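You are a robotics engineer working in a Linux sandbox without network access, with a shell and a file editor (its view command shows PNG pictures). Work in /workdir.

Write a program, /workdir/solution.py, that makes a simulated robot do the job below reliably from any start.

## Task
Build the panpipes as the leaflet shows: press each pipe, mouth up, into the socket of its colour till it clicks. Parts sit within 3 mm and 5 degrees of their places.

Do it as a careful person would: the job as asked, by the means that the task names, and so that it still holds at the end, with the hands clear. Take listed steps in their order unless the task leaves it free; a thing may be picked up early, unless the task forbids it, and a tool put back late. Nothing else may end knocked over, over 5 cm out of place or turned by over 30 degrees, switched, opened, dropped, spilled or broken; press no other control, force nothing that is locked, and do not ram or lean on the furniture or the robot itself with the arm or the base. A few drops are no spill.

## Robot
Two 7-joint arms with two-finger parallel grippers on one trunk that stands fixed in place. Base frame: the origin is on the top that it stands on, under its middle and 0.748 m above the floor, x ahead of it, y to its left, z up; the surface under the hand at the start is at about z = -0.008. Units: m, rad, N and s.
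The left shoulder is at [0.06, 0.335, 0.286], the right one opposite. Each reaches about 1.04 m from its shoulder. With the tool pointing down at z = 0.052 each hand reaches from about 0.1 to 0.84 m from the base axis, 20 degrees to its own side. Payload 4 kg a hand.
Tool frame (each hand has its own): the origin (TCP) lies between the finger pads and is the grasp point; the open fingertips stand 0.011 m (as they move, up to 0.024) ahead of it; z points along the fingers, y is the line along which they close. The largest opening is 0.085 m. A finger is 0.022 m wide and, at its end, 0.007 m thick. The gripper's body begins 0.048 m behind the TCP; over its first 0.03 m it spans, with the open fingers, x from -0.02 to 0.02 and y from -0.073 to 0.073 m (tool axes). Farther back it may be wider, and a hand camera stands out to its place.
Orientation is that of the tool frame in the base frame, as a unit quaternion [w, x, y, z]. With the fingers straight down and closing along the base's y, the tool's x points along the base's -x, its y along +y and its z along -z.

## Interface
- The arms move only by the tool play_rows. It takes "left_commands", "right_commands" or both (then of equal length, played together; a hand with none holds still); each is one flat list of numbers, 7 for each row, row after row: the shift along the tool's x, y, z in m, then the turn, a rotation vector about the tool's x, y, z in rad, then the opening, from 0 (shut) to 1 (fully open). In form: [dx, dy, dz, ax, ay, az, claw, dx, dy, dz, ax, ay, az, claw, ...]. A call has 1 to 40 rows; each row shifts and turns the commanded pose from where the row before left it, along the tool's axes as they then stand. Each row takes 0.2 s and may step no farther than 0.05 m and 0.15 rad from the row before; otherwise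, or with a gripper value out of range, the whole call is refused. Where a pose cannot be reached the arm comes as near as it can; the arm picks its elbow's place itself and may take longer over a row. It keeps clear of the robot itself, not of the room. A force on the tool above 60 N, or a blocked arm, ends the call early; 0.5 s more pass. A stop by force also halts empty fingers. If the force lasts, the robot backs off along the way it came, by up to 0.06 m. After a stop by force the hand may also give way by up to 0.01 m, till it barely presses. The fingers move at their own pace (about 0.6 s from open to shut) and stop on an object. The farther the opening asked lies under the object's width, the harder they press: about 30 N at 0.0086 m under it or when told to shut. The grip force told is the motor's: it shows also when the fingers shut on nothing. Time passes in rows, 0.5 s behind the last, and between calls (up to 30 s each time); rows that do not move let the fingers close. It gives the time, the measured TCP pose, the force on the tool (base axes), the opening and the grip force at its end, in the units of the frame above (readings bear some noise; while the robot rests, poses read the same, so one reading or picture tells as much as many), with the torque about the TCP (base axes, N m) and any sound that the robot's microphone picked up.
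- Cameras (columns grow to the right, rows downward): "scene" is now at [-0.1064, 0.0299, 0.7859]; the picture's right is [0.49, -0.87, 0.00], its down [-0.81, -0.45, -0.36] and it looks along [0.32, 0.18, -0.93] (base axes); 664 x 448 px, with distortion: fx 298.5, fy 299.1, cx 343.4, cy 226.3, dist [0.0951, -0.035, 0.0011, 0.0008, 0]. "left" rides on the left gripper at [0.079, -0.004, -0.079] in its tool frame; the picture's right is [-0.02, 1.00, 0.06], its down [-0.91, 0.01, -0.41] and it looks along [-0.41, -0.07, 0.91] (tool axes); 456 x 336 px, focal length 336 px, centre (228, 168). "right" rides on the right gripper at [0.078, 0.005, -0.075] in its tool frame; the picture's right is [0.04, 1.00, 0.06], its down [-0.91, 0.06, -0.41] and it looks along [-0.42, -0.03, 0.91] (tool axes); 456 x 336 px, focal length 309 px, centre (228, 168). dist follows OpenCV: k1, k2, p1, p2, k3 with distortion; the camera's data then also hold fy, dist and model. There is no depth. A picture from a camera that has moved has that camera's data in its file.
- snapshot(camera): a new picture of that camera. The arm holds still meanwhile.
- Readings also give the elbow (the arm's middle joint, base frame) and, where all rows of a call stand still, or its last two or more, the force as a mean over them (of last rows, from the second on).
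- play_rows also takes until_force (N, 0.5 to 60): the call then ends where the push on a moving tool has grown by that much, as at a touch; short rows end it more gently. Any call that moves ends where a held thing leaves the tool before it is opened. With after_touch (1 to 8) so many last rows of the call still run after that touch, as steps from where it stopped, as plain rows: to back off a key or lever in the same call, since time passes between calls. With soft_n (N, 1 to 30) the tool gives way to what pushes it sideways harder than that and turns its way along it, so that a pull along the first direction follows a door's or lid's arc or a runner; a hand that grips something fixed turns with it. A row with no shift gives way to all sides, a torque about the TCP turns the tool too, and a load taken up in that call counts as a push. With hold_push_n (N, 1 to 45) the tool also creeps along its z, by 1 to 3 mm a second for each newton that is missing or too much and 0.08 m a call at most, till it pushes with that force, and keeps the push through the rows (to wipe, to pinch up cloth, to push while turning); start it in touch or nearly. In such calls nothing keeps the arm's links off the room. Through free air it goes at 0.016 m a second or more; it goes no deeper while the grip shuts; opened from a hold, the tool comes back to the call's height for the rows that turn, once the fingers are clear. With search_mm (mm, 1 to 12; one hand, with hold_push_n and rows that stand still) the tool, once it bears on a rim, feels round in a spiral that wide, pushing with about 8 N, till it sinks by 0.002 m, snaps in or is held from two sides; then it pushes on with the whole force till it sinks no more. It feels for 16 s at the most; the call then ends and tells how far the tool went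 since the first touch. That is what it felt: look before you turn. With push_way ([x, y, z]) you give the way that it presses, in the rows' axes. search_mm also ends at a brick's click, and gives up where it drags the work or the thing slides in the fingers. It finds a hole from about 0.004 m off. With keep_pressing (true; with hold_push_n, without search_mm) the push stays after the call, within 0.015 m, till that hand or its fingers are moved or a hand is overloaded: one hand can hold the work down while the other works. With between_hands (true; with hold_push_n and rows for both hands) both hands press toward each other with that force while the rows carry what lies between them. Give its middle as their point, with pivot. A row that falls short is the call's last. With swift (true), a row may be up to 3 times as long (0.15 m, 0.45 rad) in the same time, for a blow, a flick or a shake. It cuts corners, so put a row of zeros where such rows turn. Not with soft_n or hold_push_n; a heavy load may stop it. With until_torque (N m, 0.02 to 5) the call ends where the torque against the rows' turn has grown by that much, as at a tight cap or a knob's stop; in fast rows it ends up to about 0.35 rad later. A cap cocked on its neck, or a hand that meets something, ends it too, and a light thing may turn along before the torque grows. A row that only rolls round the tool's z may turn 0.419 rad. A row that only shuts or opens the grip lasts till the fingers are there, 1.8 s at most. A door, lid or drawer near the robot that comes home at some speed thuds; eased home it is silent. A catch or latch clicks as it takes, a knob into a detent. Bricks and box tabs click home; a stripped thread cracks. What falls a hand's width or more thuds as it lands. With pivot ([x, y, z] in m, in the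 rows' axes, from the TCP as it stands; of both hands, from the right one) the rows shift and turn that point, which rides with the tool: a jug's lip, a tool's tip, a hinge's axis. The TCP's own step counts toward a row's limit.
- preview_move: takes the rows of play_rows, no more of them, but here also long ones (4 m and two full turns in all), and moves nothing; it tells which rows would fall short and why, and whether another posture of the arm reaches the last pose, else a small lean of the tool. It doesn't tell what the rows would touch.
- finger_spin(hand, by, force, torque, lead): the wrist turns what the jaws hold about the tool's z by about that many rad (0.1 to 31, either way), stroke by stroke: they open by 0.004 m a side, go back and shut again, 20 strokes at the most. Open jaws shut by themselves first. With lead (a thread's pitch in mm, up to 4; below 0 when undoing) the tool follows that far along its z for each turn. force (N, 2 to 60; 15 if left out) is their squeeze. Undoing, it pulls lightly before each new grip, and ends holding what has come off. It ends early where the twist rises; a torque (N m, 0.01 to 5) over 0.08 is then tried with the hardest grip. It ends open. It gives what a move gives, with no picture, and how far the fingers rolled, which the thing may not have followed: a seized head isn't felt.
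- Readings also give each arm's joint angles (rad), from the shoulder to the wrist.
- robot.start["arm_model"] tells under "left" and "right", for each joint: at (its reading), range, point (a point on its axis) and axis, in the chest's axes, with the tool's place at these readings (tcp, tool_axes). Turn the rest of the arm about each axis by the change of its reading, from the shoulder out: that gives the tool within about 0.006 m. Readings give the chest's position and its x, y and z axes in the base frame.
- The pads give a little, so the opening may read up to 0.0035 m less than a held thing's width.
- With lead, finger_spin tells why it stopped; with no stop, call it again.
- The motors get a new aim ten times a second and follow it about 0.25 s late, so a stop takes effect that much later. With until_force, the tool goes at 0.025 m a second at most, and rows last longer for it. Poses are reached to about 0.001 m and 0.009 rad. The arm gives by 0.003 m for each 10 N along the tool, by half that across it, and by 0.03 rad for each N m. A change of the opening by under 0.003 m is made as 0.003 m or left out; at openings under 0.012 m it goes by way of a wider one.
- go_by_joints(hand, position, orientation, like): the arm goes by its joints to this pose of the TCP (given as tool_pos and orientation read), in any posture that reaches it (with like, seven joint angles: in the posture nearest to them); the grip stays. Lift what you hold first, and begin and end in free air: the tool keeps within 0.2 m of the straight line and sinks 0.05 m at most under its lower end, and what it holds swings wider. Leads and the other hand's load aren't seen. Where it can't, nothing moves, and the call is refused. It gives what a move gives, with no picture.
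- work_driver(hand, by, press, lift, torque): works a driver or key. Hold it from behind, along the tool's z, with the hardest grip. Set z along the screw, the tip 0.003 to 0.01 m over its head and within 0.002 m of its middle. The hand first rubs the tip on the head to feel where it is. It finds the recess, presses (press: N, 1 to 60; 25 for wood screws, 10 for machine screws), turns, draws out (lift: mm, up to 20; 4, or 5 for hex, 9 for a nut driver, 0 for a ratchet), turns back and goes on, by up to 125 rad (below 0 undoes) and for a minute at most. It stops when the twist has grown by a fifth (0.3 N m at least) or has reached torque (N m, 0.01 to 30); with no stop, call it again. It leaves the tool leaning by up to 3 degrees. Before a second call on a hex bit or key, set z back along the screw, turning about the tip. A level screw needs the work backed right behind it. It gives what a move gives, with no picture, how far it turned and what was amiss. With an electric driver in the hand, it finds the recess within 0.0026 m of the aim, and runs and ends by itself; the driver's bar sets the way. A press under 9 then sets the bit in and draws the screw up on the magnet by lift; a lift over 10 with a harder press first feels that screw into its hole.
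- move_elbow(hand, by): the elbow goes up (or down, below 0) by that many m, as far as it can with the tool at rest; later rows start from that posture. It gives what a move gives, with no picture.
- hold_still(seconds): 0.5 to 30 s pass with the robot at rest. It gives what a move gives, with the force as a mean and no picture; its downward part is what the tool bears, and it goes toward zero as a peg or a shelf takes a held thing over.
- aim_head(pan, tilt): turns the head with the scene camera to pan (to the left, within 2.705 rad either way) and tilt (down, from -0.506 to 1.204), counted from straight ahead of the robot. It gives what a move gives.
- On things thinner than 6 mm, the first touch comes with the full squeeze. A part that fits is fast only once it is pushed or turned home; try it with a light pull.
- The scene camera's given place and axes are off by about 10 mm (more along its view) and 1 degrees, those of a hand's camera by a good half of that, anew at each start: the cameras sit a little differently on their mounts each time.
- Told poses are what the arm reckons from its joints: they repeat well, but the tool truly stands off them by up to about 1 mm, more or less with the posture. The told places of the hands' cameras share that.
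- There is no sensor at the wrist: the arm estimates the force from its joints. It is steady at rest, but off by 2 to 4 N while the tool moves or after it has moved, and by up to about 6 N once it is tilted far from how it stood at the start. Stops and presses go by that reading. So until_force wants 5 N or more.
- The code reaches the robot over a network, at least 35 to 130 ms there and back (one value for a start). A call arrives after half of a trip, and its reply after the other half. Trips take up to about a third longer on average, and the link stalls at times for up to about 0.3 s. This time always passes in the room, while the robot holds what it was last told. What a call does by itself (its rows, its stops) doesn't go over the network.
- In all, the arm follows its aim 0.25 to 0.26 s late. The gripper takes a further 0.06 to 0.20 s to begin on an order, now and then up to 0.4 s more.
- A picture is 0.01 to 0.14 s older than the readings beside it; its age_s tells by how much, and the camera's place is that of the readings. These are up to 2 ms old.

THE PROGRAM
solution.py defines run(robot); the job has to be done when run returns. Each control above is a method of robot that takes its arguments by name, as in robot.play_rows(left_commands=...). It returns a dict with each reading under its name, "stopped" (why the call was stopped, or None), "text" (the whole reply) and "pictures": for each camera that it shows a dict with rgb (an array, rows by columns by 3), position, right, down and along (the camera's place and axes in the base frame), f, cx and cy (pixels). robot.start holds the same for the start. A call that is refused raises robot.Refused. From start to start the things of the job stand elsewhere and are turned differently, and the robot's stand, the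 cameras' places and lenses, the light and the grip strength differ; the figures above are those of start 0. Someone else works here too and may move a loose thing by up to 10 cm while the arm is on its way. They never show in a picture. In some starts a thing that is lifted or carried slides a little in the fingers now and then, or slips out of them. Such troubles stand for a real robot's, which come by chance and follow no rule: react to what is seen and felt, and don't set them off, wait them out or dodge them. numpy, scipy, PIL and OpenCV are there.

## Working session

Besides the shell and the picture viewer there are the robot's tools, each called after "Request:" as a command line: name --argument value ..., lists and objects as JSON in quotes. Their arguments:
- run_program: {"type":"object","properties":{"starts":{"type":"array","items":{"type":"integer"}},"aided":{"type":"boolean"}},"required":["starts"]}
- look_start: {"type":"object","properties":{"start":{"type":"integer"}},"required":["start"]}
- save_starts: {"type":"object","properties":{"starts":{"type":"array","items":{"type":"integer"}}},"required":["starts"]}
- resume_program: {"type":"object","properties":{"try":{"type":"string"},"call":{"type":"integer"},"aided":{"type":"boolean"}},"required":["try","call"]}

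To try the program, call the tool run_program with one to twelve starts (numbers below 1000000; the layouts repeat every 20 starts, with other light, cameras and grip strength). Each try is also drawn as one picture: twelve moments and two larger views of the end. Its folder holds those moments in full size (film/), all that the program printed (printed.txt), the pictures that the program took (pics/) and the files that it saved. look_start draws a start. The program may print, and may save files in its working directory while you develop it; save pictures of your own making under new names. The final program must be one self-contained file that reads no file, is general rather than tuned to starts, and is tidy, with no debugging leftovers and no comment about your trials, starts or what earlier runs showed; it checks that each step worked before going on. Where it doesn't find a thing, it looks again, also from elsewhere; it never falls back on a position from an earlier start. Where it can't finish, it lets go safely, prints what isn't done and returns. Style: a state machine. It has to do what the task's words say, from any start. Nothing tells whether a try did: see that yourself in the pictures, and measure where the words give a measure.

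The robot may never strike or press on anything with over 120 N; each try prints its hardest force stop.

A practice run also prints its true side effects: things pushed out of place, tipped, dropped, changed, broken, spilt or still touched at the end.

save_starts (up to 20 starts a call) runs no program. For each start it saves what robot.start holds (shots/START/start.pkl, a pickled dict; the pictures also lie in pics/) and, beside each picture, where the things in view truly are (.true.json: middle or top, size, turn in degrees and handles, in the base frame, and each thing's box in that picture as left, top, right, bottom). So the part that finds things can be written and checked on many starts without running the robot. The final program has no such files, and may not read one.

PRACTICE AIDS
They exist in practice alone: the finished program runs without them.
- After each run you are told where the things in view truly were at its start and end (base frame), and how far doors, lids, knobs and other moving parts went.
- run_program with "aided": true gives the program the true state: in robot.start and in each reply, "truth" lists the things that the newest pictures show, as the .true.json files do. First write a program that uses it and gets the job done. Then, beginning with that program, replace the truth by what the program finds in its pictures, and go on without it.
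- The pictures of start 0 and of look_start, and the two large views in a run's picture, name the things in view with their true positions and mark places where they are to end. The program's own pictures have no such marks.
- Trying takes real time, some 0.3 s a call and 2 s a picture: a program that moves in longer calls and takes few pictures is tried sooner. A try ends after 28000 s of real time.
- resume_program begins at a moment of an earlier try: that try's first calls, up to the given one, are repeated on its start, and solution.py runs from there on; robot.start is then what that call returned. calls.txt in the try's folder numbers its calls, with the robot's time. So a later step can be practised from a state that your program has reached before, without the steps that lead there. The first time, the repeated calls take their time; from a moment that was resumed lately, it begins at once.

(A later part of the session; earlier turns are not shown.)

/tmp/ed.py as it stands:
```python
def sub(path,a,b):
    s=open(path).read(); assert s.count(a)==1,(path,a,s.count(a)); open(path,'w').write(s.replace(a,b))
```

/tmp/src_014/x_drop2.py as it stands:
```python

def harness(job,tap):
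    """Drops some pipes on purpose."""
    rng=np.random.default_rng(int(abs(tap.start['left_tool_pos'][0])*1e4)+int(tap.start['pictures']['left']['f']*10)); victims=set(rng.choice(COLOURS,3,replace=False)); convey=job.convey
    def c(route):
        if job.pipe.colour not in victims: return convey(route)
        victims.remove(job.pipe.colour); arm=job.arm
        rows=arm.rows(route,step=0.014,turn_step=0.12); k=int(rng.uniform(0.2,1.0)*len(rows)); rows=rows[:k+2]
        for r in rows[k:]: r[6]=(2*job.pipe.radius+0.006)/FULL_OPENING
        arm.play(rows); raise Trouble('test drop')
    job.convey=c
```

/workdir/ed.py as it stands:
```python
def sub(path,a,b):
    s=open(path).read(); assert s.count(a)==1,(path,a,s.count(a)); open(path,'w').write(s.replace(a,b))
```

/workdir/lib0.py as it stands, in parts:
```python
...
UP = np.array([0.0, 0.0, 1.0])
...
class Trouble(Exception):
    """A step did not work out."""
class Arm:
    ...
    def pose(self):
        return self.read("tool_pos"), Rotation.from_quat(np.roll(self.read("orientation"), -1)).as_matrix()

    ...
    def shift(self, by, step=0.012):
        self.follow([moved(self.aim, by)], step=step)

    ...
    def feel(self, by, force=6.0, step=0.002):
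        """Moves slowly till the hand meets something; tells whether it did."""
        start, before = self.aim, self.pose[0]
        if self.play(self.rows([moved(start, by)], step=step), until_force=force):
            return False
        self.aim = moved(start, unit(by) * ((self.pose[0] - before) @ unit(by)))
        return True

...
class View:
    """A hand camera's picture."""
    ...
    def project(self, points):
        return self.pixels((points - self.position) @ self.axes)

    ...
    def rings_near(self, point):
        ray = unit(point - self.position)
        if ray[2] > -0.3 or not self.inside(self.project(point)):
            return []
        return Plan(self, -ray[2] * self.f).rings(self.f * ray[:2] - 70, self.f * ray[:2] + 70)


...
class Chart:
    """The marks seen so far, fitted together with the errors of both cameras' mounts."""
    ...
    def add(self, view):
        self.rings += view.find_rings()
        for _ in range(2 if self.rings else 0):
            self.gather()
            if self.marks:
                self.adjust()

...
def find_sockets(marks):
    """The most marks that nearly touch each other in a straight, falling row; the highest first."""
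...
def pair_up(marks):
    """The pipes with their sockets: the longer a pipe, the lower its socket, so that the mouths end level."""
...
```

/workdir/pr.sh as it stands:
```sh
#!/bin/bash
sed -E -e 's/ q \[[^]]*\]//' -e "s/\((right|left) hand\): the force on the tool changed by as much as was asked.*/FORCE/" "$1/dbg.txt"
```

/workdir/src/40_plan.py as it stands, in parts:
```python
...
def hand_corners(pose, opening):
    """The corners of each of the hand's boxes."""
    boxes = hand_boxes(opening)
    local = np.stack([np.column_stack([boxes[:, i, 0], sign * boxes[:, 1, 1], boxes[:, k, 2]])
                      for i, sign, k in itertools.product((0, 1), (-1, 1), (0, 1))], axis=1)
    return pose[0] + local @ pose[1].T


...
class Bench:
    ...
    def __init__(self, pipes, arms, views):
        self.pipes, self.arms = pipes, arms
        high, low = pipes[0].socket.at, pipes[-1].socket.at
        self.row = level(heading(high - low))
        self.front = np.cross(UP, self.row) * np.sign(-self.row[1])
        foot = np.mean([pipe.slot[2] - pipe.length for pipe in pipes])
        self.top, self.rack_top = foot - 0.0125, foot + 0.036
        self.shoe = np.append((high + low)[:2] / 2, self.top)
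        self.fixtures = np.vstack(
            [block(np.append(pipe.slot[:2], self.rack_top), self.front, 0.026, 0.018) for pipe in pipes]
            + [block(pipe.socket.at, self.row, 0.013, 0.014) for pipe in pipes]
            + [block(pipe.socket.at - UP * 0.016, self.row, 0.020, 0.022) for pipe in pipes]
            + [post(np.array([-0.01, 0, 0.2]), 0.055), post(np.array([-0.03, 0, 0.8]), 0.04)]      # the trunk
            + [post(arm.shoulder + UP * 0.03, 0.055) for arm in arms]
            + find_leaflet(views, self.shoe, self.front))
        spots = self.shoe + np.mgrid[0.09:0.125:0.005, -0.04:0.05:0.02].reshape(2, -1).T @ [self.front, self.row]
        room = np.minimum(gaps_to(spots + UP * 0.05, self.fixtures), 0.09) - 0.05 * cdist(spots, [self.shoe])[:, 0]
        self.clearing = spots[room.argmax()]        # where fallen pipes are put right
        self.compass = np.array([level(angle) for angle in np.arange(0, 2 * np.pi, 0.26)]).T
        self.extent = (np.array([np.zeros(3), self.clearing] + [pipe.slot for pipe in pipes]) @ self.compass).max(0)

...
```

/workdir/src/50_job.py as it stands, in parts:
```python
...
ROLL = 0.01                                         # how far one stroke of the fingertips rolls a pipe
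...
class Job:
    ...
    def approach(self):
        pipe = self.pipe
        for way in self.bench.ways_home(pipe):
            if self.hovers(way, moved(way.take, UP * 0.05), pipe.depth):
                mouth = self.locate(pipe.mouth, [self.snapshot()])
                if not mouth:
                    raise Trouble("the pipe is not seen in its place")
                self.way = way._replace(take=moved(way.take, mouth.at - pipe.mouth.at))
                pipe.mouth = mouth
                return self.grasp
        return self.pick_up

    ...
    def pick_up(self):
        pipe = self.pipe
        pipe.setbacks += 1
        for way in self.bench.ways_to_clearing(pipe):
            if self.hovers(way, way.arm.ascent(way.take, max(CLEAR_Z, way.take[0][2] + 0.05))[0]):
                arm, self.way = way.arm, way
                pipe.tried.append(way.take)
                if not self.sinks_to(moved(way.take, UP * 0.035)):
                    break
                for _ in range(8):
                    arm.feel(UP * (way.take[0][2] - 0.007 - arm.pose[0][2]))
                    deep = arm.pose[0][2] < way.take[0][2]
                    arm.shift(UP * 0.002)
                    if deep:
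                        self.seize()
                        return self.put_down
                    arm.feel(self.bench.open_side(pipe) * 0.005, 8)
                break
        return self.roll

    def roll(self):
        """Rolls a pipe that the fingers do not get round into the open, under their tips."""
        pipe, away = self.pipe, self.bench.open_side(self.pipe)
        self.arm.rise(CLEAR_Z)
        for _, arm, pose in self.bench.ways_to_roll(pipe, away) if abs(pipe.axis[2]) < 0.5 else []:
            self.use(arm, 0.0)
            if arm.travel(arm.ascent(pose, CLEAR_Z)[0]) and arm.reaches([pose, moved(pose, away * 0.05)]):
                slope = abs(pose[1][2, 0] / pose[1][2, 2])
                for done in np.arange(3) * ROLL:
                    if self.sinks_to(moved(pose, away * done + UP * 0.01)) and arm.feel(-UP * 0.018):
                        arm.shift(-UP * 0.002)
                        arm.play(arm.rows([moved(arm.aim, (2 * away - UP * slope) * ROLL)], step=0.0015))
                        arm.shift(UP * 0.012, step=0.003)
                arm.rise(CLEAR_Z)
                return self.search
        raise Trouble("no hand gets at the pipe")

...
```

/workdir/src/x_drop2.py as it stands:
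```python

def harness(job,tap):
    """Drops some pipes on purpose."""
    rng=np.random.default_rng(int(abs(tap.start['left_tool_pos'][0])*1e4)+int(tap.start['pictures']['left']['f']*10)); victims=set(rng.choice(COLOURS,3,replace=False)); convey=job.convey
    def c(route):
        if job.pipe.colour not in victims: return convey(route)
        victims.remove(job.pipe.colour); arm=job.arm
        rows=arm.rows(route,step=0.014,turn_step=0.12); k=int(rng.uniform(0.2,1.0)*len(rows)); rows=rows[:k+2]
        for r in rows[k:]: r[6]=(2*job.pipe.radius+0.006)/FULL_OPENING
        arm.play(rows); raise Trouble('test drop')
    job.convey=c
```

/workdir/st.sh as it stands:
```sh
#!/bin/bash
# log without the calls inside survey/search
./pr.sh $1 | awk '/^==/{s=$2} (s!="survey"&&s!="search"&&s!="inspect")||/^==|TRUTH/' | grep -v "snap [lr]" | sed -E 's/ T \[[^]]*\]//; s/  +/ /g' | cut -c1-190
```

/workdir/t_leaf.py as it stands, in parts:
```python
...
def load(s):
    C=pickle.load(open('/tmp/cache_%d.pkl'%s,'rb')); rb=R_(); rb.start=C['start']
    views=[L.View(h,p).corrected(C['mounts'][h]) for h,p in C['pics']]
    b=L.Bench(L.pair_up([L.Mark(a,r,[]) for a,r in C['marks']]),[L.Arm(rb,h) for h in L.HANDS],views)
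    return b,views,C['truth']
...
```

```bash
cd /workdir && ./st.sh runs/015_start13 | sed -n 55,72p | cut -c1-140; OMP_NUM_THREADS=1 python - <<'E'
import pickle,numpy as np,cv2,lib0 as L
log=pickle.load(open('runs/015_start13/log.pkl','rb')); c=L.Chart(); ims=[]
for i,(n,k,r) in enumerate(log):
    if n=='play_rows' and min(list(v for a,v in k.items() if 'commands' in a)[0][6::7])<0.9: break
    if n=='snapshot':
        h=k['camera']; v=L.View(h,r['pictures'][h]); m=len(c.rings); c.add(v)
        print(i,h[0],'rings',len(c.rings)-m,'marks',len(c.marks),'sock',len(L.find_sockets(c.marks)),'pairs',len(L.pair_up(c.marks)),np.round(list(c.doubt.values()),4)); ims.append(v.rgb)
        if len(ims)==28:
            for m in c.marks: print(m.at.round(3),round(m.radius,4),len(m.rings))
        if len(ims)==32: break
cv2.imwrite('/tmp/m.png',np.vstack([np.hstack(ims[i:i+4]) for i in (0,4)])[...,::-1].astype(np.uint8))
E
```

```text
== approach teal
 # 298 436.0 play r [0.1906, 0.0834, 0.3601] F [0.5, -0.4, -1.0] w 0.03 0.1 el -0.226 
 # 299 442.7 go_b r [0.1471, 0.2948, 0.3598] F [0.0, 0.5, -1.1] w 0.03 0.2 el -0.038 
 # 301 444.9 play r [0.1604, 0.3332, 0.1729] F [-1.0, 0.7, -1.0] w 0.03 0.1 el -0.005 
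== recover teal
 # 304 446.0 play r [0.1603, 0.333, 0.1724] F [-1.0, 0.9, -0.9] w 0.03 0.0 el -0.005 
 # 305 447.6 play r [0.1609, 0.3329, 0.2224] F [-1.3, -0.5, -2.1] w 0.03 0.1 el -0.010 
== search teal
TRUTH search teal [0.156, 0.334, 0.067] tilt 0 [0.01, 0.124] in hand [-218.2 -87.9 172.2] mid [0.155 0.335 0.069] ax [0. 0. 1.] yaw -83.0
== approach teal
 # 433 629.7 play r [0.1904, 0.1175, 0.3597] F [-0.3, -1.0, -2.5] w 0.0308 0.1 el -0.147 
 # 434 632.3 go_b r [0.1413, 0.2754, 0.3602] F [0.0, -1.9, -2.4] w 0.0308 0.1 el -0.038 
 # 436 634.6 play r [0.1616, 0.3338, 0.1735] F [-1.5, -1.7, -0.2] w 0.0308 0.1 el 0.011 
== grasp teal
 # 439 635.9 play r [0.1608, 0.3329, 0.1595] F [-0.6, -0.9, -0.9] w 0.0308 0.0 el 0.012 
 # 440 640.3 play r [0.1619, 0.3327, 0.122] F [-1.0, -1.0, -0.1] w 0.0308 0.0 el 0.017 {'until_force': 8} 
 # 441 641.5 play r [0.162, 0.3328, 0.123] F [-0.5, -1.0, -0.4] w 0.0164 38.8 el 0.017 
== carry teal
6 l rings 8 marks 0 sock 0 pairs 0 [0.02 0.02]
10 l rings 8 marks 4 sock 0 pairs 0 [0.02 0.02]
14 l rings 8 marks 4 sock 0 pairs 0 [0.02 0.02]
18 l rings 6 marks 8 sock 3 pairs 0 [0.02 0.02]
22 l rings 4 marks 8 sock 3 pairs 0 [0.02 0.02]
26 l rings 12 marks 9 sock 5 pairs 0 [0.019 0.02 ]
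30 l rings 13 marks 10 sock 7 pairs 0 [0.0064 0.02  ]
35 l rings 5 marks 10 sock 7 pairs 0 [0.0055 0.02  ]
40 l rings 9 marks 10 sock 7 pairs 0 [0.0039 0.02  ]
44 l rings 8 marks 10 sock 7 pairs 0 [0.0036 0.02  ]
49 l rings 8 marks 10 sock 7 pairs 0 [0.0036 0.02  ]
54 l rings 11 marks 10 sock 7 pairs 0 [0.0035 0.02  ]
59 l rings 6 marks 10 sock 7 pairs 0 [0.0035 0.02  ]
63 l rings 8 marks 10 sock 7 pairs 0 [0.0035 0.02  ]
69 r rings 0 marks 10 sock 7 pairs 0 [0.0035 0.02  ]
73 r rings 0 marks 10 sock 7 pairs 0 [0.0035 0.02  ]
77 r rings 3 marks 10 sock 7 pairs 0 [0.0035 0.02  ]
81 r rings 5 marks 13 sock 7 pairs 0 [0.0035 0.0082]
85 r rings 9 marks 13 sock 7 pairs 0 [0.0035 0.007 ]
90 r rings 1 marks 13 sock 7 pairs 0 [0.0035 0.0068]
94 r rings 2 marks 13 sock 7 pairs 0 [0.0035 0.0062]
98 r rings 8 marks 13 sock 7 pairs 0 [0.0035 0.0058]
103 r rings 12 marks 13 sock 7 pairs 0 [0.0035 0.004 ]
107 r rings 8 marks 13 sock 7 pairs 0 [0.0035 0.0037]
112 r rings 10 marks 13 sock 7 pairs 0 [0.0035 0.0037]
117 r rings 10 marks 13 sock 7 pairs 0 [0.0035 0.0036]
121 r rings 9 marks 13 sock 7 pairs 0 [0.0035 0.0035]
125 r rings 8 marks 13 sock 7 pairs 0 [0.0035 0.0035]
[0.181 0.165 0.063] 0.0102 16
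[0.179 0.188 0.046] 0.0106 14
[0.303 0.352 0.145] 0.0066 4
[0.253 0.346 0.138] 0.0063 5
[0.204 0.34  0.115] 0.0056 7
[0.194 0.064 0.119] 0.0083 19
[0.184 0.144 0.078] 0.0098 19
[0.189 0.102 0.098] 0.0091 19
[0.186 0.123 0.085] 0.0094 18
[0.191 0.083 0.109] 0.0087 19
[ 0.303 -0.07   0.177] 0.0075 4
[ 0.254 -0.076  0.16 ] 0.0071 5
[ 0.205 -0.082  0.103] 0.0051 7
131 l rings 5 marks 14 sock 7 pairs 7 [0.0034 0.0035]
135 l rings 6 marks 14 sock 7 pairs 7 [0.0034 0.0035]
139 l rings 13 marks 14 sock 7 pairs 7 [0.0034 0.0035]
143 l rings 11 marks 14 sock 7 pairs 7 [0.0034 0.0035]
```

View /tmp/m.png

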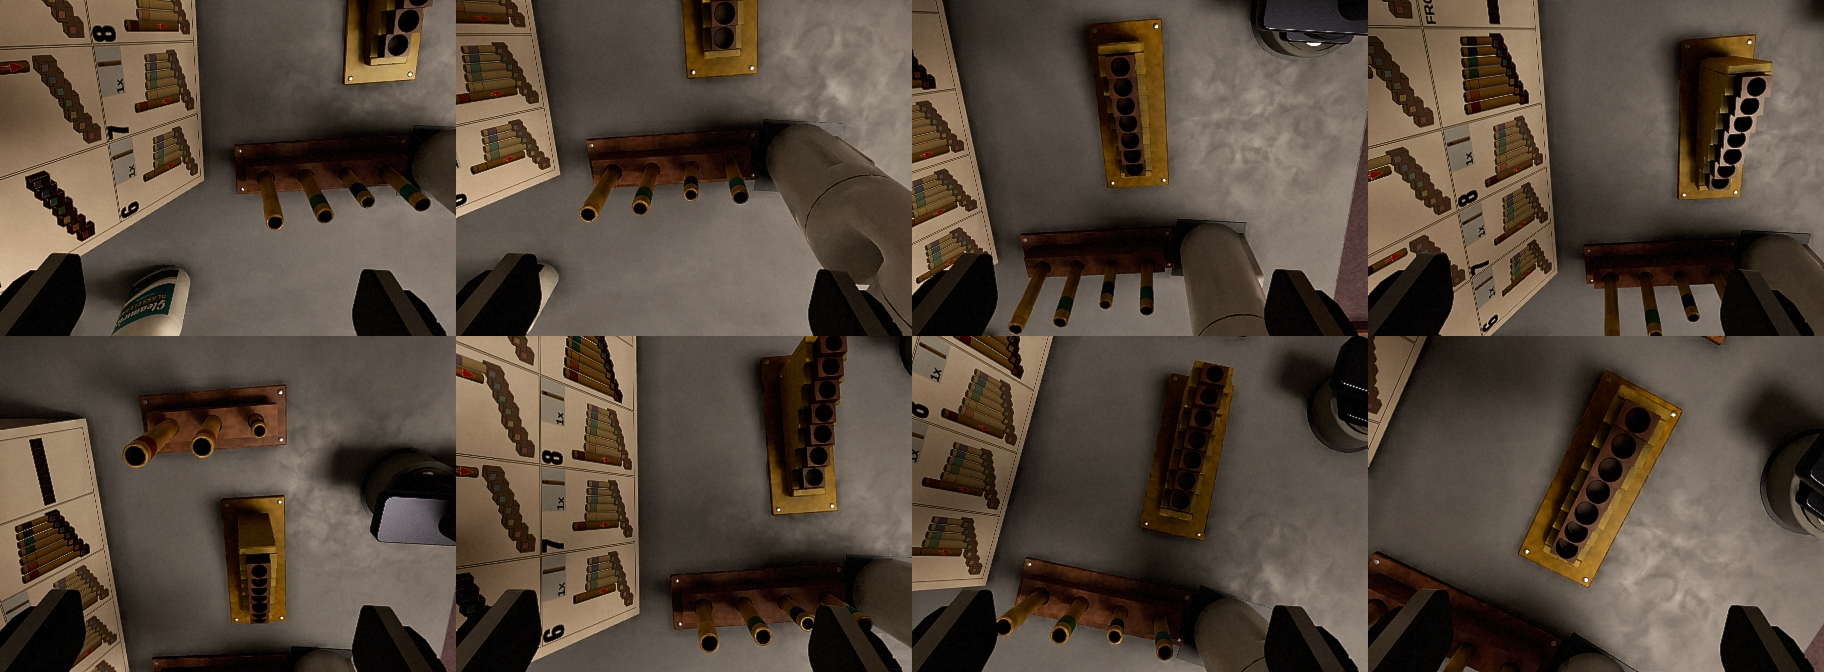

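```bash
cd /workdir && OMP_NUM_THREADS=1 python - <<'E'
import pickle,numpy as np,cv2,lib0 as L
log=pickle.load(open('runs/015_start13/log.pkl','rb')); ims=[]
for i in (303,438):
    n,k,r=log[i]; v=L.View('right',r['pictures']['right']); p=np.array([0.156,0.334,0.124]); print(v.project(p),[(x.pixel.round(),round(x.support,2),x.spread) for x in v.rings_near(p)]); ims.append(v.rgb)
cv2.imwrite('/tmp/m.png',cv2.resize(np.hstack(ims)[...,::-1].astype(np.uint8),None,fx=1.6,fy=1.6))
E
```

```text
[222.89940372 189.70696803] []
[222.82491973 189.27224465] [(array([217., 193.]), np.float64(0.85), np.float64(0.07485706497938482))]
```

View /tmp/m.png

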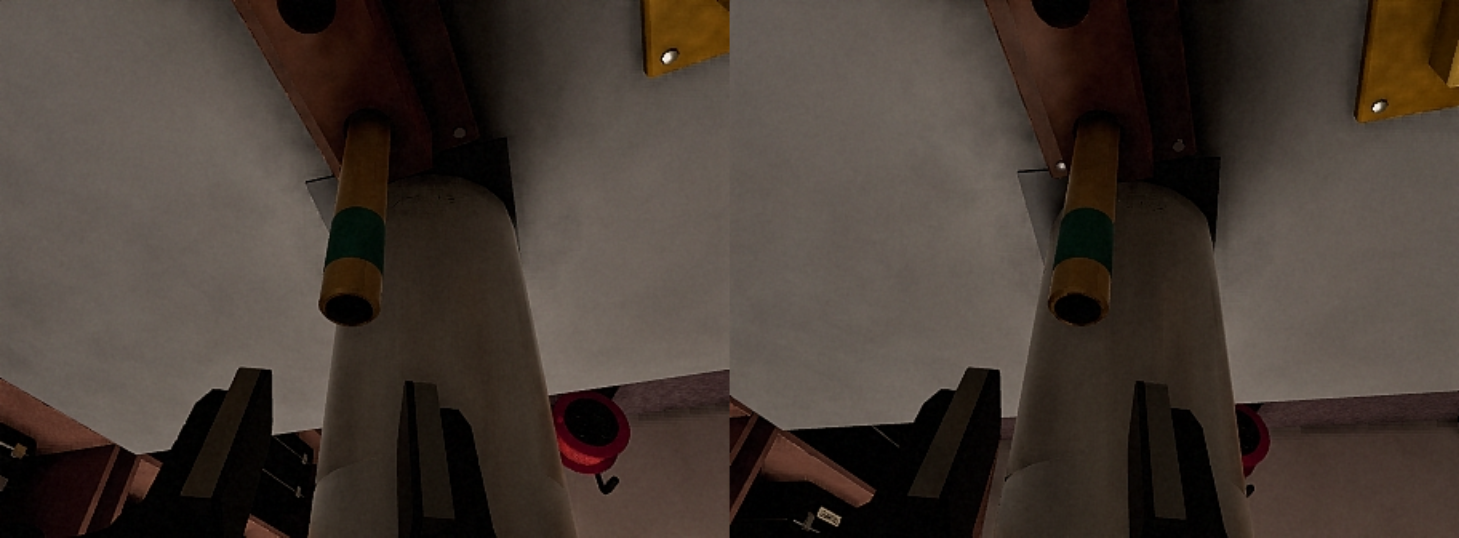

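```bash
cd /workdir && python - <<'E'
from ed import sub
p='src/50_job.py'
sub(p,'''                if not mouth:
                    raise Trouble("the pipe is not seen in its place")
                self.way =''','''                if not mouth and not pipe.setbacks:
                    raise Trouble("the pipe is not seen in its place")
                mouth = mouth or pipe.mouth         # in the hand's shadow, but a search has just found it
                self.way =''')
sub(p,'deep = arm.pose[0][2] < way.take[0][2]\n','deep = arm.pose[0][2] < way.take[0][2] + 0.0035\n')
sub(p,'''                slope = abs(pose[1][2, 0] / pose[1][2, 2])
''','''                slope = abs(pose[1][2, 0] / pose[1][2, 2])
                depth = np.clip(hand_corners(pose, 0.0)[0, :, 2].min() - self.bench.top, 0.018, 0.03)
''')
sub(p,'arm.feel(-UP * 0.018):\n                        arm.shift(-UP * 0.002)','arm.feel(-UP * depth):\n                        arm.shift(-UP * 0.002)')
sub('src/40_plan.py','foot - 0.0125, foot + 0.036','foot - 0.068 * pipes[-1].length, foot + 0.036')
E
./build.sh dbg src/x_drop2.py; ./st.sh runs/015_start6 | sed -n '107,127p;198,226p' | cut -c1-140
```

```text
1426 solution.py
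== roll green
 # 299 444.8 play r [0.214, 0.0229, 0.2802] F [-1.3, 0.5, -2.1] w 0.0851 0.0 el -0.244 
 # 300 446.1 play r [0.2138, 0.0229, 0.3614] F [-1.0, -0.2, -0.3] w 0.0851 0.0 el -0.266 
 # 301 453.9 go_b r [0.3803, -0.3204, 0.4498] F [-0.6, 0.7, 0.7] w 0.0851 0.0 el -0.333 
 # 302 go_by_joints REFUSED it found no way there; nothing moved
 # 304 459.9 play l [0.0851, -0.2439, 0.2793] F [-1.6, 0.3, 0.2] w 0.0 38.1 el 0.143 
 # 306 468.5 play l [0.0856, -0.2428, 0.0791] F [-1.2, 0.0, -0.1] w 0.0 37.8 el 0.070 {'until_force': 8} 
 # 307 470.3 play l [0.0868, -0.2426, 0.0491] F [-1.1, -1.0, 1.2] w 0.0 37.4 el 0.057 {'until_force': 8} 
 # 308 471.1 play l [0.0869, -0.2427, 0.049] F [-1.0, -1.1, 1.1] w 0.0 37.6 el 0.057 
 # 309 473.7 play l [0.087, -0.2429, 0.035] F [-1.0, -0.3, 1.1] w 0.0 37.7 el 0.050 {'until_force': 6.0} ["stopped in row 9 FORCE
 # 310 474.4 play l [0.0871, -0.2429, 0.0349] F [-1.1, 0.8, 3.7] w 0.0 37.1 el 0.051 
 # 311 477.8 play l [0.1023, -0.2301, 0.0284] F [-3.0, -0.7, 0.4] w 0.0 37.3 el 0.058 
 # 312 479.2 play l [0.1024, -0.2303, 0.0402] F [-1.0, 0.8, -0.1] w 0.0 37.2 el 0.063 
 # 313 480.6 play l [0.0925, -0.2385, 0.0502] F [-2.3, 0.8, 1.5] w 0.0 37.2 el 0.060 {'until_force': 8} 
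 # 314 481.3 play l [0.0923, -0.2385, 0.0502] F [-2.4, 1.0, 1.3] w 0.0 37.6 el 0.060 
 # 315 483.7 play l [0.0925, -0.2387, 0.0322] F [-0.8, 0.1, -0.4] w 0.0 37.5 el 0.052 {'until_force': 6.0} 
 # 316 485.2 play l [0.101, -0.2313, 0.0499] F [-2.5, 1.1, -0.1] w 0.0 37.9 el 0.066 {'until_force': 8} 
 # 317 486.0 play l [0.101, -0.2316, 0.0501] F [-2.6, 1.1, 0.0] w 0.0 37.9 el 0.066 
 # 318 488.4 play l [0.101, -0.2316, 0.0313] F [-1.1, -0.1, -0.3] w 0.0 37.6 el 0.057 {'until_force': 6.0} 
 # 319 491.0 play l [0.1008, -0.2313, 0.2797] F [-0.5, 0.3, -0.7] w 0.0 37.5 el 0.155 
TRUTH roll green [0.103, -0.296, 0.008] tilt 90 [-0.004, 0.021] in hand [ 83.2 52.1 261.5] mid [ 0.107 -0.292 0.015] ax [ 0.63 -0.77 0.06] y
== roll green
 # 563 823.2 play r [0.2584, 0.0279, 0.2803] F [-0.8, -0.6, -0.3] w 0.0851 0.0 el -0.236 
 # 564 824.6 play r [0.2582, 0.0286, 0.3603] F [-1.4, -0.6, -1.4] w 0.0851 0.1 el -0.250 
 # 565 830.0 go_b r [0.3799, -0.3196, 0.4495] F [1.7, -0.1, 0.1] w 0.0851 0.0 el -0.334 
 # 566 go_by_joints REFUSED it found no way there; nothing moved
 # 567 preview left hand would fall short: row 7 (row 7: the arm would meet the other arm; short by 0.004 m and 0.0 rad; no clear posture re
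 # 568 go_by_joints REFUSED it found no way there; nothing moved
 # 570 836.3 play l [0.1474, -0.326, 0.2804] F [-1.6, -1.2, 0.2] w 0.0 39.5 el 0.064 
 # 572 845.0 play l [0.1468, -0.3267, 0.0848] F [-1.6, -0.5, 0.1] w 0.0 39.7 el 0.026 {'until_force': 8} 
 # 573 846.9 play l [0.1464, -0.3271, 0.0506] F [-1.2, 0.0, -1.2] w 0.0 39.0 el 0.016 {'until_force': 8} 
 # 574 847.7 play l [0.1465, -0.3272, 0.0511] F [-1.1, -0.1, -1.1] w 0.0 39.6 el 0.017 
 # 575 850.5 play l [0.1469, -0.3272, 0.0368] F [-0.5, -0.7, 1.2] w 0.0 39.0 el 0.013 {'until_force': 6.0} ["stopped in row 9 FORCE
 # 576 851.2 play l [0.1471, -0.3273, 0.0367] F [-0.5, 0.3, 4.2] w 0.0 39.1 el 0.013 
 # 577 854.6 play l [0.1635, -0.3149, 0.0318] F [-1.8, -1.0, 1.3] w 0.0 39.0 el 0.021 
 # 578 856.1 play l [0.1631, -0.3149, 0.0416] F [-1.3, 0.2, -1.5] w 0.0 39.5 el 0.023 
 # 579 857.3 play l [0.1538, -0.32, 0.0498] F [-1.1, -0.8, -0.8] w 0.0 38.8 el 0.021 {'until_force': 8} 
 # 580 858.1 play l [0.154, -0.3199, 0.0494] F [-1.2, -0.7, -0.6] w 0.0 39.4 el 0.021 
 # 581 860.7 play l [0.1541, -0.3199, 0.0369] F [-1.5, -0.9, -0.4] w 0.0 39.6 el 0.017 {'until_force': 6.0} ["stopped in row 9 FORCE
 # 582 861.4 play l [0.1544, -0.32, 0.0368] F [-1.7, 0.0, 2.6] w 0.0 39.5 el 0.017 
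 # 583 864.8 play l [0.1702, -0.3084, 0.0313] F [-1.8, -0.2, 1.6] w 0.0 39.2 el 0.025 
 # 584 866.2 play l [0.1698, -0.3086, 0.0422] F [-2.0, -1.3, 0.1] w 0.0 38.9 el 0.028 
 # 585 867.3 play l [0.1626, -0.3142, 0.0497] F [-1.3, -0.5, -2.0] w 0.0 39.4 el 0.025 {'until_force': 8} 
 # 586 868.1 play l [0.1627, -0.314, 0.0492] F [-1.4, -0.5, -1.9] w 0.0 39.5 el 0.025 
 # 587 870.6 play l [0.1628, -0.3142, 0.0369] F [-2.5, -0.8, -1.0] w 0.0 39.4 el 0.021 {'until_force': 6.0} ["stopped in row 9 FORCE
 # 588 871.4 play l [0.1631, -0.314, 0.0367] F [-2.5, 0.7, 1.5] w 0.0 39.3 el 0.022 
 # 589 874.7 play l [0.1782, -0.3019, 0.0298] F [-2.4, -0.5, -0.2] w 0.0 38.9 el 0.028 
 # 590 876.3 play l [0.1791, -0.302, 0.0426] F [-1.6, -0.3, -2.2] w 0.0 39.3 el 0.032 
 # 591 878.9 play l [0.178, -0.3012, 0.2795] F [-2.1, -0.2, -1.0] w 0.0 39.5 el 0.084 
TRUTH roll green [0.121, -0.281, 0.009] tilt 90 [-0.002, 0.019] in hand [ 87.3 -50.7 258.2] mid [ 0.105 -0.294 0.011] ax [ 0.6 -0.8 -0.01] y
```

```bash
cd /workdir && python - <<'E'
from ed import sub
p='src/50_job.py'
sub(p,'for done in np.arange(3) * ROLL:','for done in np.arange(3) * ROLL - 0.003 * (pipe.setbacks % 3):')
E
./build.sh dbg src/x_drop2.py
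```

```text
1426 solution.py
```

Request:
run_program --starts '[26,0,2,10,11,8]' --aided true

```text
start 26: the program ran to its end; ended at 3360 s after 2145 calls; force stops 0; side effects: none; picture: runs/016_start26/film.png
truly, at the start (base frame, m): red banded pipe middle [0.399, 0.2, 0.097], turned -98.0 degrees; orange banded pipe middle [0.349, 0.207, 0.088], turned -98.0 degrees; yellow banded pipe middle [0.289, -0.209, 0.08], turned -98.0 degrees; green banded pipe middle [0.238, -0.201, 0.077], turned -98.0 degrees; teal banded pipe middle [0.188, -0.194, 0.07], turned -98.0 degrees; blue banded pipe middle [0.298, 0.214, 0.064], turned -98.0 degrees; purple banded pipe middle [0.248, 0.222, 0.059], turned -98.0 degrees; leaflet middle [0.451, -0.134, 0.123], turned -89.0 degrees; panpipe shoe middle [0.225, 0.013, 0.07], turned -98.0 degrees; handbell middle [0.471, 0.441, 0.066], turned 140.0 degrees
truly, at the end (base frame, m): red banded pipe middle [0.234, 0.075, 0.111], turned -66.0 degrees; orange banded pipe middle [0.231, 0.052, 0.12], turned -157.0 degrees; yellow banded pipe middle [0.228, 0.029, 0.128], turned -136.0 degrees; green banded pipe middle [0.243, -0.208, 0.077], turned -95.0 degrees; teal banded pipe middle [0.222, -0.013, 0.138], turned -9.0 degrees; blue banded pipe middle [0.219, -0.033, 0.144], turned -99.0 degrees; purple banded pipe middle [0.216, -0.053, 0.149], turned -56.0 degrees; handbell middle [0.471, 0.441, 0.066], turned 140.0 degrees; leaflet middle [0.451, -0.134, 0.123], turned -89.0 degrees
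carry (purple): test drop
carry (blue): test drop
search (blue): the pipe is nowhere to be seen
carry (teal): test drop
roll (teal): the left hand did not arrive (it fell short)
approach (green): the pipe is not seen in its place
search (green): the pipe is nowhere to be seen
search (green): the pipe is nowhere to be seen
Not pressed home: green
elbows 0.372 -0.4109 calls 2145

start 0: the program ran to its end; ended at 2387 s after 1422 calls; force stops 0; side effects: none; picture: runs/016_start0/film.png
truly, at the start (base frame, m): red banded pipe middle [0.248, 0.277, 0.096], turned -79.0 degrees; orange banded pipe middle [0.226, -0.156, 0.087], turned -79.0 degrees; yellow banded pipe middle [0.088, 0.245, 0.078], turned -79.0 degrees; green banded pipe middle [0.194, 0.266, 0.074], turned -79.0 degrees; teal banded pipe middle [0.141, 0.255, 0.067], turned -79.0 degrees; blue banded pipe middle [0.279, -0.145, 0.061], turned -79.0 degrees; purple banded pipe middle [0.172, -0.167, 0.056], turned -79.0 degrees; leaflet middle [0.446, -0.002, 0.118], turned -72.0 degrees; panpipe shoe middle [0.142, 0.041, 0.067], turned -79.0 degrees; handbell middle [0.243, 0.456, 0.059], turned 38.0 degrees
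truly, at the end (base frame, m): red banded pipe middle [0.128, 0.107, 0.111], turned -38.0 degrees; orange banded pipe middle [0.133, 0.082, 0.12], turned -37.0 degrees; yellow banded pipe middle [0.138, 0.059, 0.129], turned -142.0 degrees; green banded pipe middle [0.143, 0.036, 0.132], turned 172.0 degrees; teal banded pipe middle [0.147, 0.014, 0.139], turned -99.0 degrees; blue banded pipe middle [0.151, -0.007, 0.146], turned -137.0 degrees; purple banded pipe middle [0.156, -0.027, 0.151], turned -97.0 degrees; spray bottle middle [0.426, -0.405, 0.127], turned -160.0 degrees; handbell middle [0.243, 0.456, 0.059], turned 38.0 degrees
carry (teal): test drop
put_down (teal): the pipe slipped out of the fingers
carry (green): test drop
put_down (green): the pipe slipped out of the fingers
pick_up (green): the fingers missed the pipe
carry (yellow): test drop
put_down (yellow): the pipe slipped out of the fingers
All pipes have clicked home.
elbows 0.4392 -0.3721 calls 1422

start 2: the program ran to its end; ended at 1905 s after 1156 calls; force stops 0; side effects: none; picture: runs/016_start2/film.png
truly, at the start (base frame, m): red banded pipe middle [0.388, 0.181, 0.092], turned -99.0 degrees; orange banded pipe middle [0.222, -0.219, 0.083], turned -99.0 degrees; yellow banded pipe middle [0.273, -0.227, 0.075], turned -99.0 degrees; green banded pipe middle [0.337, 0.188, 0.071], turned -99.0 degrees; teal banded pipe middle [0.286, 0.196, 0.065], turned -99.0 degrees; blue banded pipe middle [0.236, 0.204, 0.059], turned -99.0 degrees; purple banded pipe middle [0.172, -0.211, 0.054], turned -99.0 degrees; trumpet mute middle [0.401, 0.353, 0.069], turned -47.0 degrees; leaflet middle [0.523, -0.134, 0.132], turned -90.0 degrees; panpipe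 shoe middle [0.212, -0.005, 0.065], turned -99.0 degrees
truly, at the end (base frame, m): red banded pipe middle [0.222, 0.058, 0.106], turned -68.0 degrees; orange banded pipe middle [0.218, 0.035, 0.115], turned 175.0 degrees; yellow banded pipe middle [0.215, 0.012, 0.123], turned -157.0 degrees; green banded pipe middle [0.211, -0.01, 0.126], turned 162.0 degrees; teal banded pipe middle [0.208, -0.03, 0.133], turned -158.0 degrees; blue banded pipe middle [0.205, -0.051, 0.139], turned -118.0 degrees; purple banded pipe middle [0.202, -0.07, 0.144], turned -127.0 degrees; trumpet mute middle [0.401, 0.353, 0.069], turned -47.0 degrees; leaflet middle [0.523, -0.134, 0.132], turned -90.0 degrees
carry (blue): test drop
carry (green): test drop
carry (orange): test drop
All pipes have clicked home.
elbows 0.426 -0.38 calls 1156

start 10: the program ran to its end; ended at 2189 s after 1419 calls; force stops 0; side effects: none; picture: runs/016_start10/film.png
truly, at the start (base frame, m): red banded pipe middle [0.246, -0.256, 0.093], turned -98.0 degrees; orange banded pipe middle [0.412, 0.144, 0.084], turned -98.0 degrees; yellow banded pipe middle [0.298, -0.264, 0.076], turned -98.0 degrees; green banded pipe middle [0.256, 0.167, 0.072], turned -98.0 degrees; teal banded pipe middle [0.36, 0.151, 0.065], turned -98.0 degrees; blue banded pipe middle [0.308, 0.159, 0.059], turned -98.0 degrees; purple banded pipe middle [0.195, -0.249, 0.054], turned -98.0 degrees; leaflet middle [0.492, -0.18, 0.123], turned -82.0 degrees; panpipe shoe middle [0.235, -0.042, 0.065], turned -98.0 degrees
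truly, at the end (base frame, m): red banded pipe middle [0.245, 0.022, 0.107], turned -37.0 degrees; orange banded pipe middle [0.241, -0.002, 0.116], turned -158.0 degrees; yellow banded pipe middle [0.238, -0.025, 0.124], turned -123.0 degrees; green banded pipe middle [0.234, -0.047, 0.127], turned -157.0 degrees; teal banded pipe middle [0.231, -0.068, 0.134], turned -157.0 degrees; blue banded pipe middle [0.228, -0.089, 0.14], turned -157.0 degrees; purple banded pipe middle [0.225, -0.108, 0.146], turned 158.0 degrees; leaflet middle [0.492, -0.18, 0.123], turned -82.0 degrees
carry (purple): test drop
carry (yellow): test drop
carry (orange): test drop
All pipes have clicked home.
elbows 0.3741 -0.38 calls 1419

start 11: the program ran to its end; ended at 2206 s after 1383 calls; force stops 0; side effects: none; picture: runs/016_start11/film.png
truly, at the start (base frame, m): red banded pipe middle [0.362, 0.276, 0.088], turned -86.0 degrees; orange banded pipe middle [0.292, -0.15, 0.08], turned -86.0 degrees; yellow banded pipe middle [0.341, -0.146, 0.072], turned -86.0 degrees; green banded pipe middle [0.313, 0.273, 0.069], turned -86.0 degrees; teal banded pipe middle [0.215, 0.266, 0.063], turned -86.0 degrees; blue banded pipe middle [0.264, 0.269, 0.057], turned -86.0 degrees; purple banded pipe middle [0.243, -0.153, 0.052], turned -86.0 degrees; washing-up liquid middle [0.622, 0.509, 0.107], turned 134.0 degrees; panpipe shoe middle [0.234, 0.057, 0.062], turned -86.0 degrees; leaflet middle [0.563, 0.134, 0.118], turned -90.0 degrees
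truly, at the end (base frame, m): red banded pipe middle [0.23, 0.117, 0.102], turned -42.0 degrees; orange banded pipe middle [0.232, 0.095, 0.11], turned -87.0 degrees; yellow banded pipe middle [0.233, 0.073, 0.118], turned -142.0 degrees; green banded pipe middle [0.235, 0.052, 0.121], turned 93.0 degrees; teal banded pipe middle [0.236, 0.032, 0.128], turned 126.0 degrees; blue banded pipe middle [0.238, 0.012, 0.133], turned 38.0 degrees; purple banded pipe middle [0.239, -0.007, 0.138], turned -122.0 degrees
carry (teal): test drop
carry (green): test drop
pick_up (green): the fingers missed the pipe
carry (orange): test drop
All pipes have clicked home.
elbows 0.3888 -0.3798 calls 1383

start 8: the program ran to its end; ended at 2116 s after 1318 calls; force stops 0; side effects: none; picture: runs/016_start8/film.png
truly, at the start (base frame, m): red banded pipe middle [0.407, 0.263, 0.085], turned -95.0 degrees; orange banded pipe middle [0.27, -0.146, 0.076], turned -95.0 degrees; yellow banded pipe middle [0.319, -0.151, 0.069], turned -95.0 degrees; green banded pipe middle [0.359, 0.267, 0.065], turned -95.0 degrees; teal banded pipe middle [0.261, 0.276, 0.059], turned -95.0 degrees; blue banded pipe middle [0.31, 0.272, 0.054], turned -95.0 degrees; purple banded pipe middle [0.222, -0.142, 0.049], turned -95.0 degrees; panpipe shoe middle [0.247, 0.067, 0.059], turned -95.0 degrees; leaflet middle [0.572, -0.087, 0.122], turned -87.0 degrees; handbell middle [0.54, 0.379, 0.058], turned -3.0 degrees
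truly, at the end (base frame, m): red banded pipe middle [0.252, 0.127, 0.098], turned 94.0 degrees; orange banded pipe middle [0.25, 0.104, 0.107], turned -50.0 degrees; yellow banded pipe middle [0.248, 0.083, 0.114], turned -40.0 degrees; green banded pipe middle [0.246, 0.062, 0.118], turned -149.0 degrees; teal banded pipe middle [0.245, 0.042, 0.124], turned 29.0 degrees; blue banded pipe middle [0.243, 0.022, 0.13], turned -102.0 degrees; purple banded pipe middle [0.241, 0.004, 0.135], turned -130.0 degrees; handbell middle [0.54, 0.379, 0.058], turned -3.0 degrees
insert (blue): the pipe does not find its socket
carry (green): test drop
carry (yellow): test drop
carry (red): test drop
All pipes have clicked home.
elbows 0.489 -0.3802 calls 1318
```

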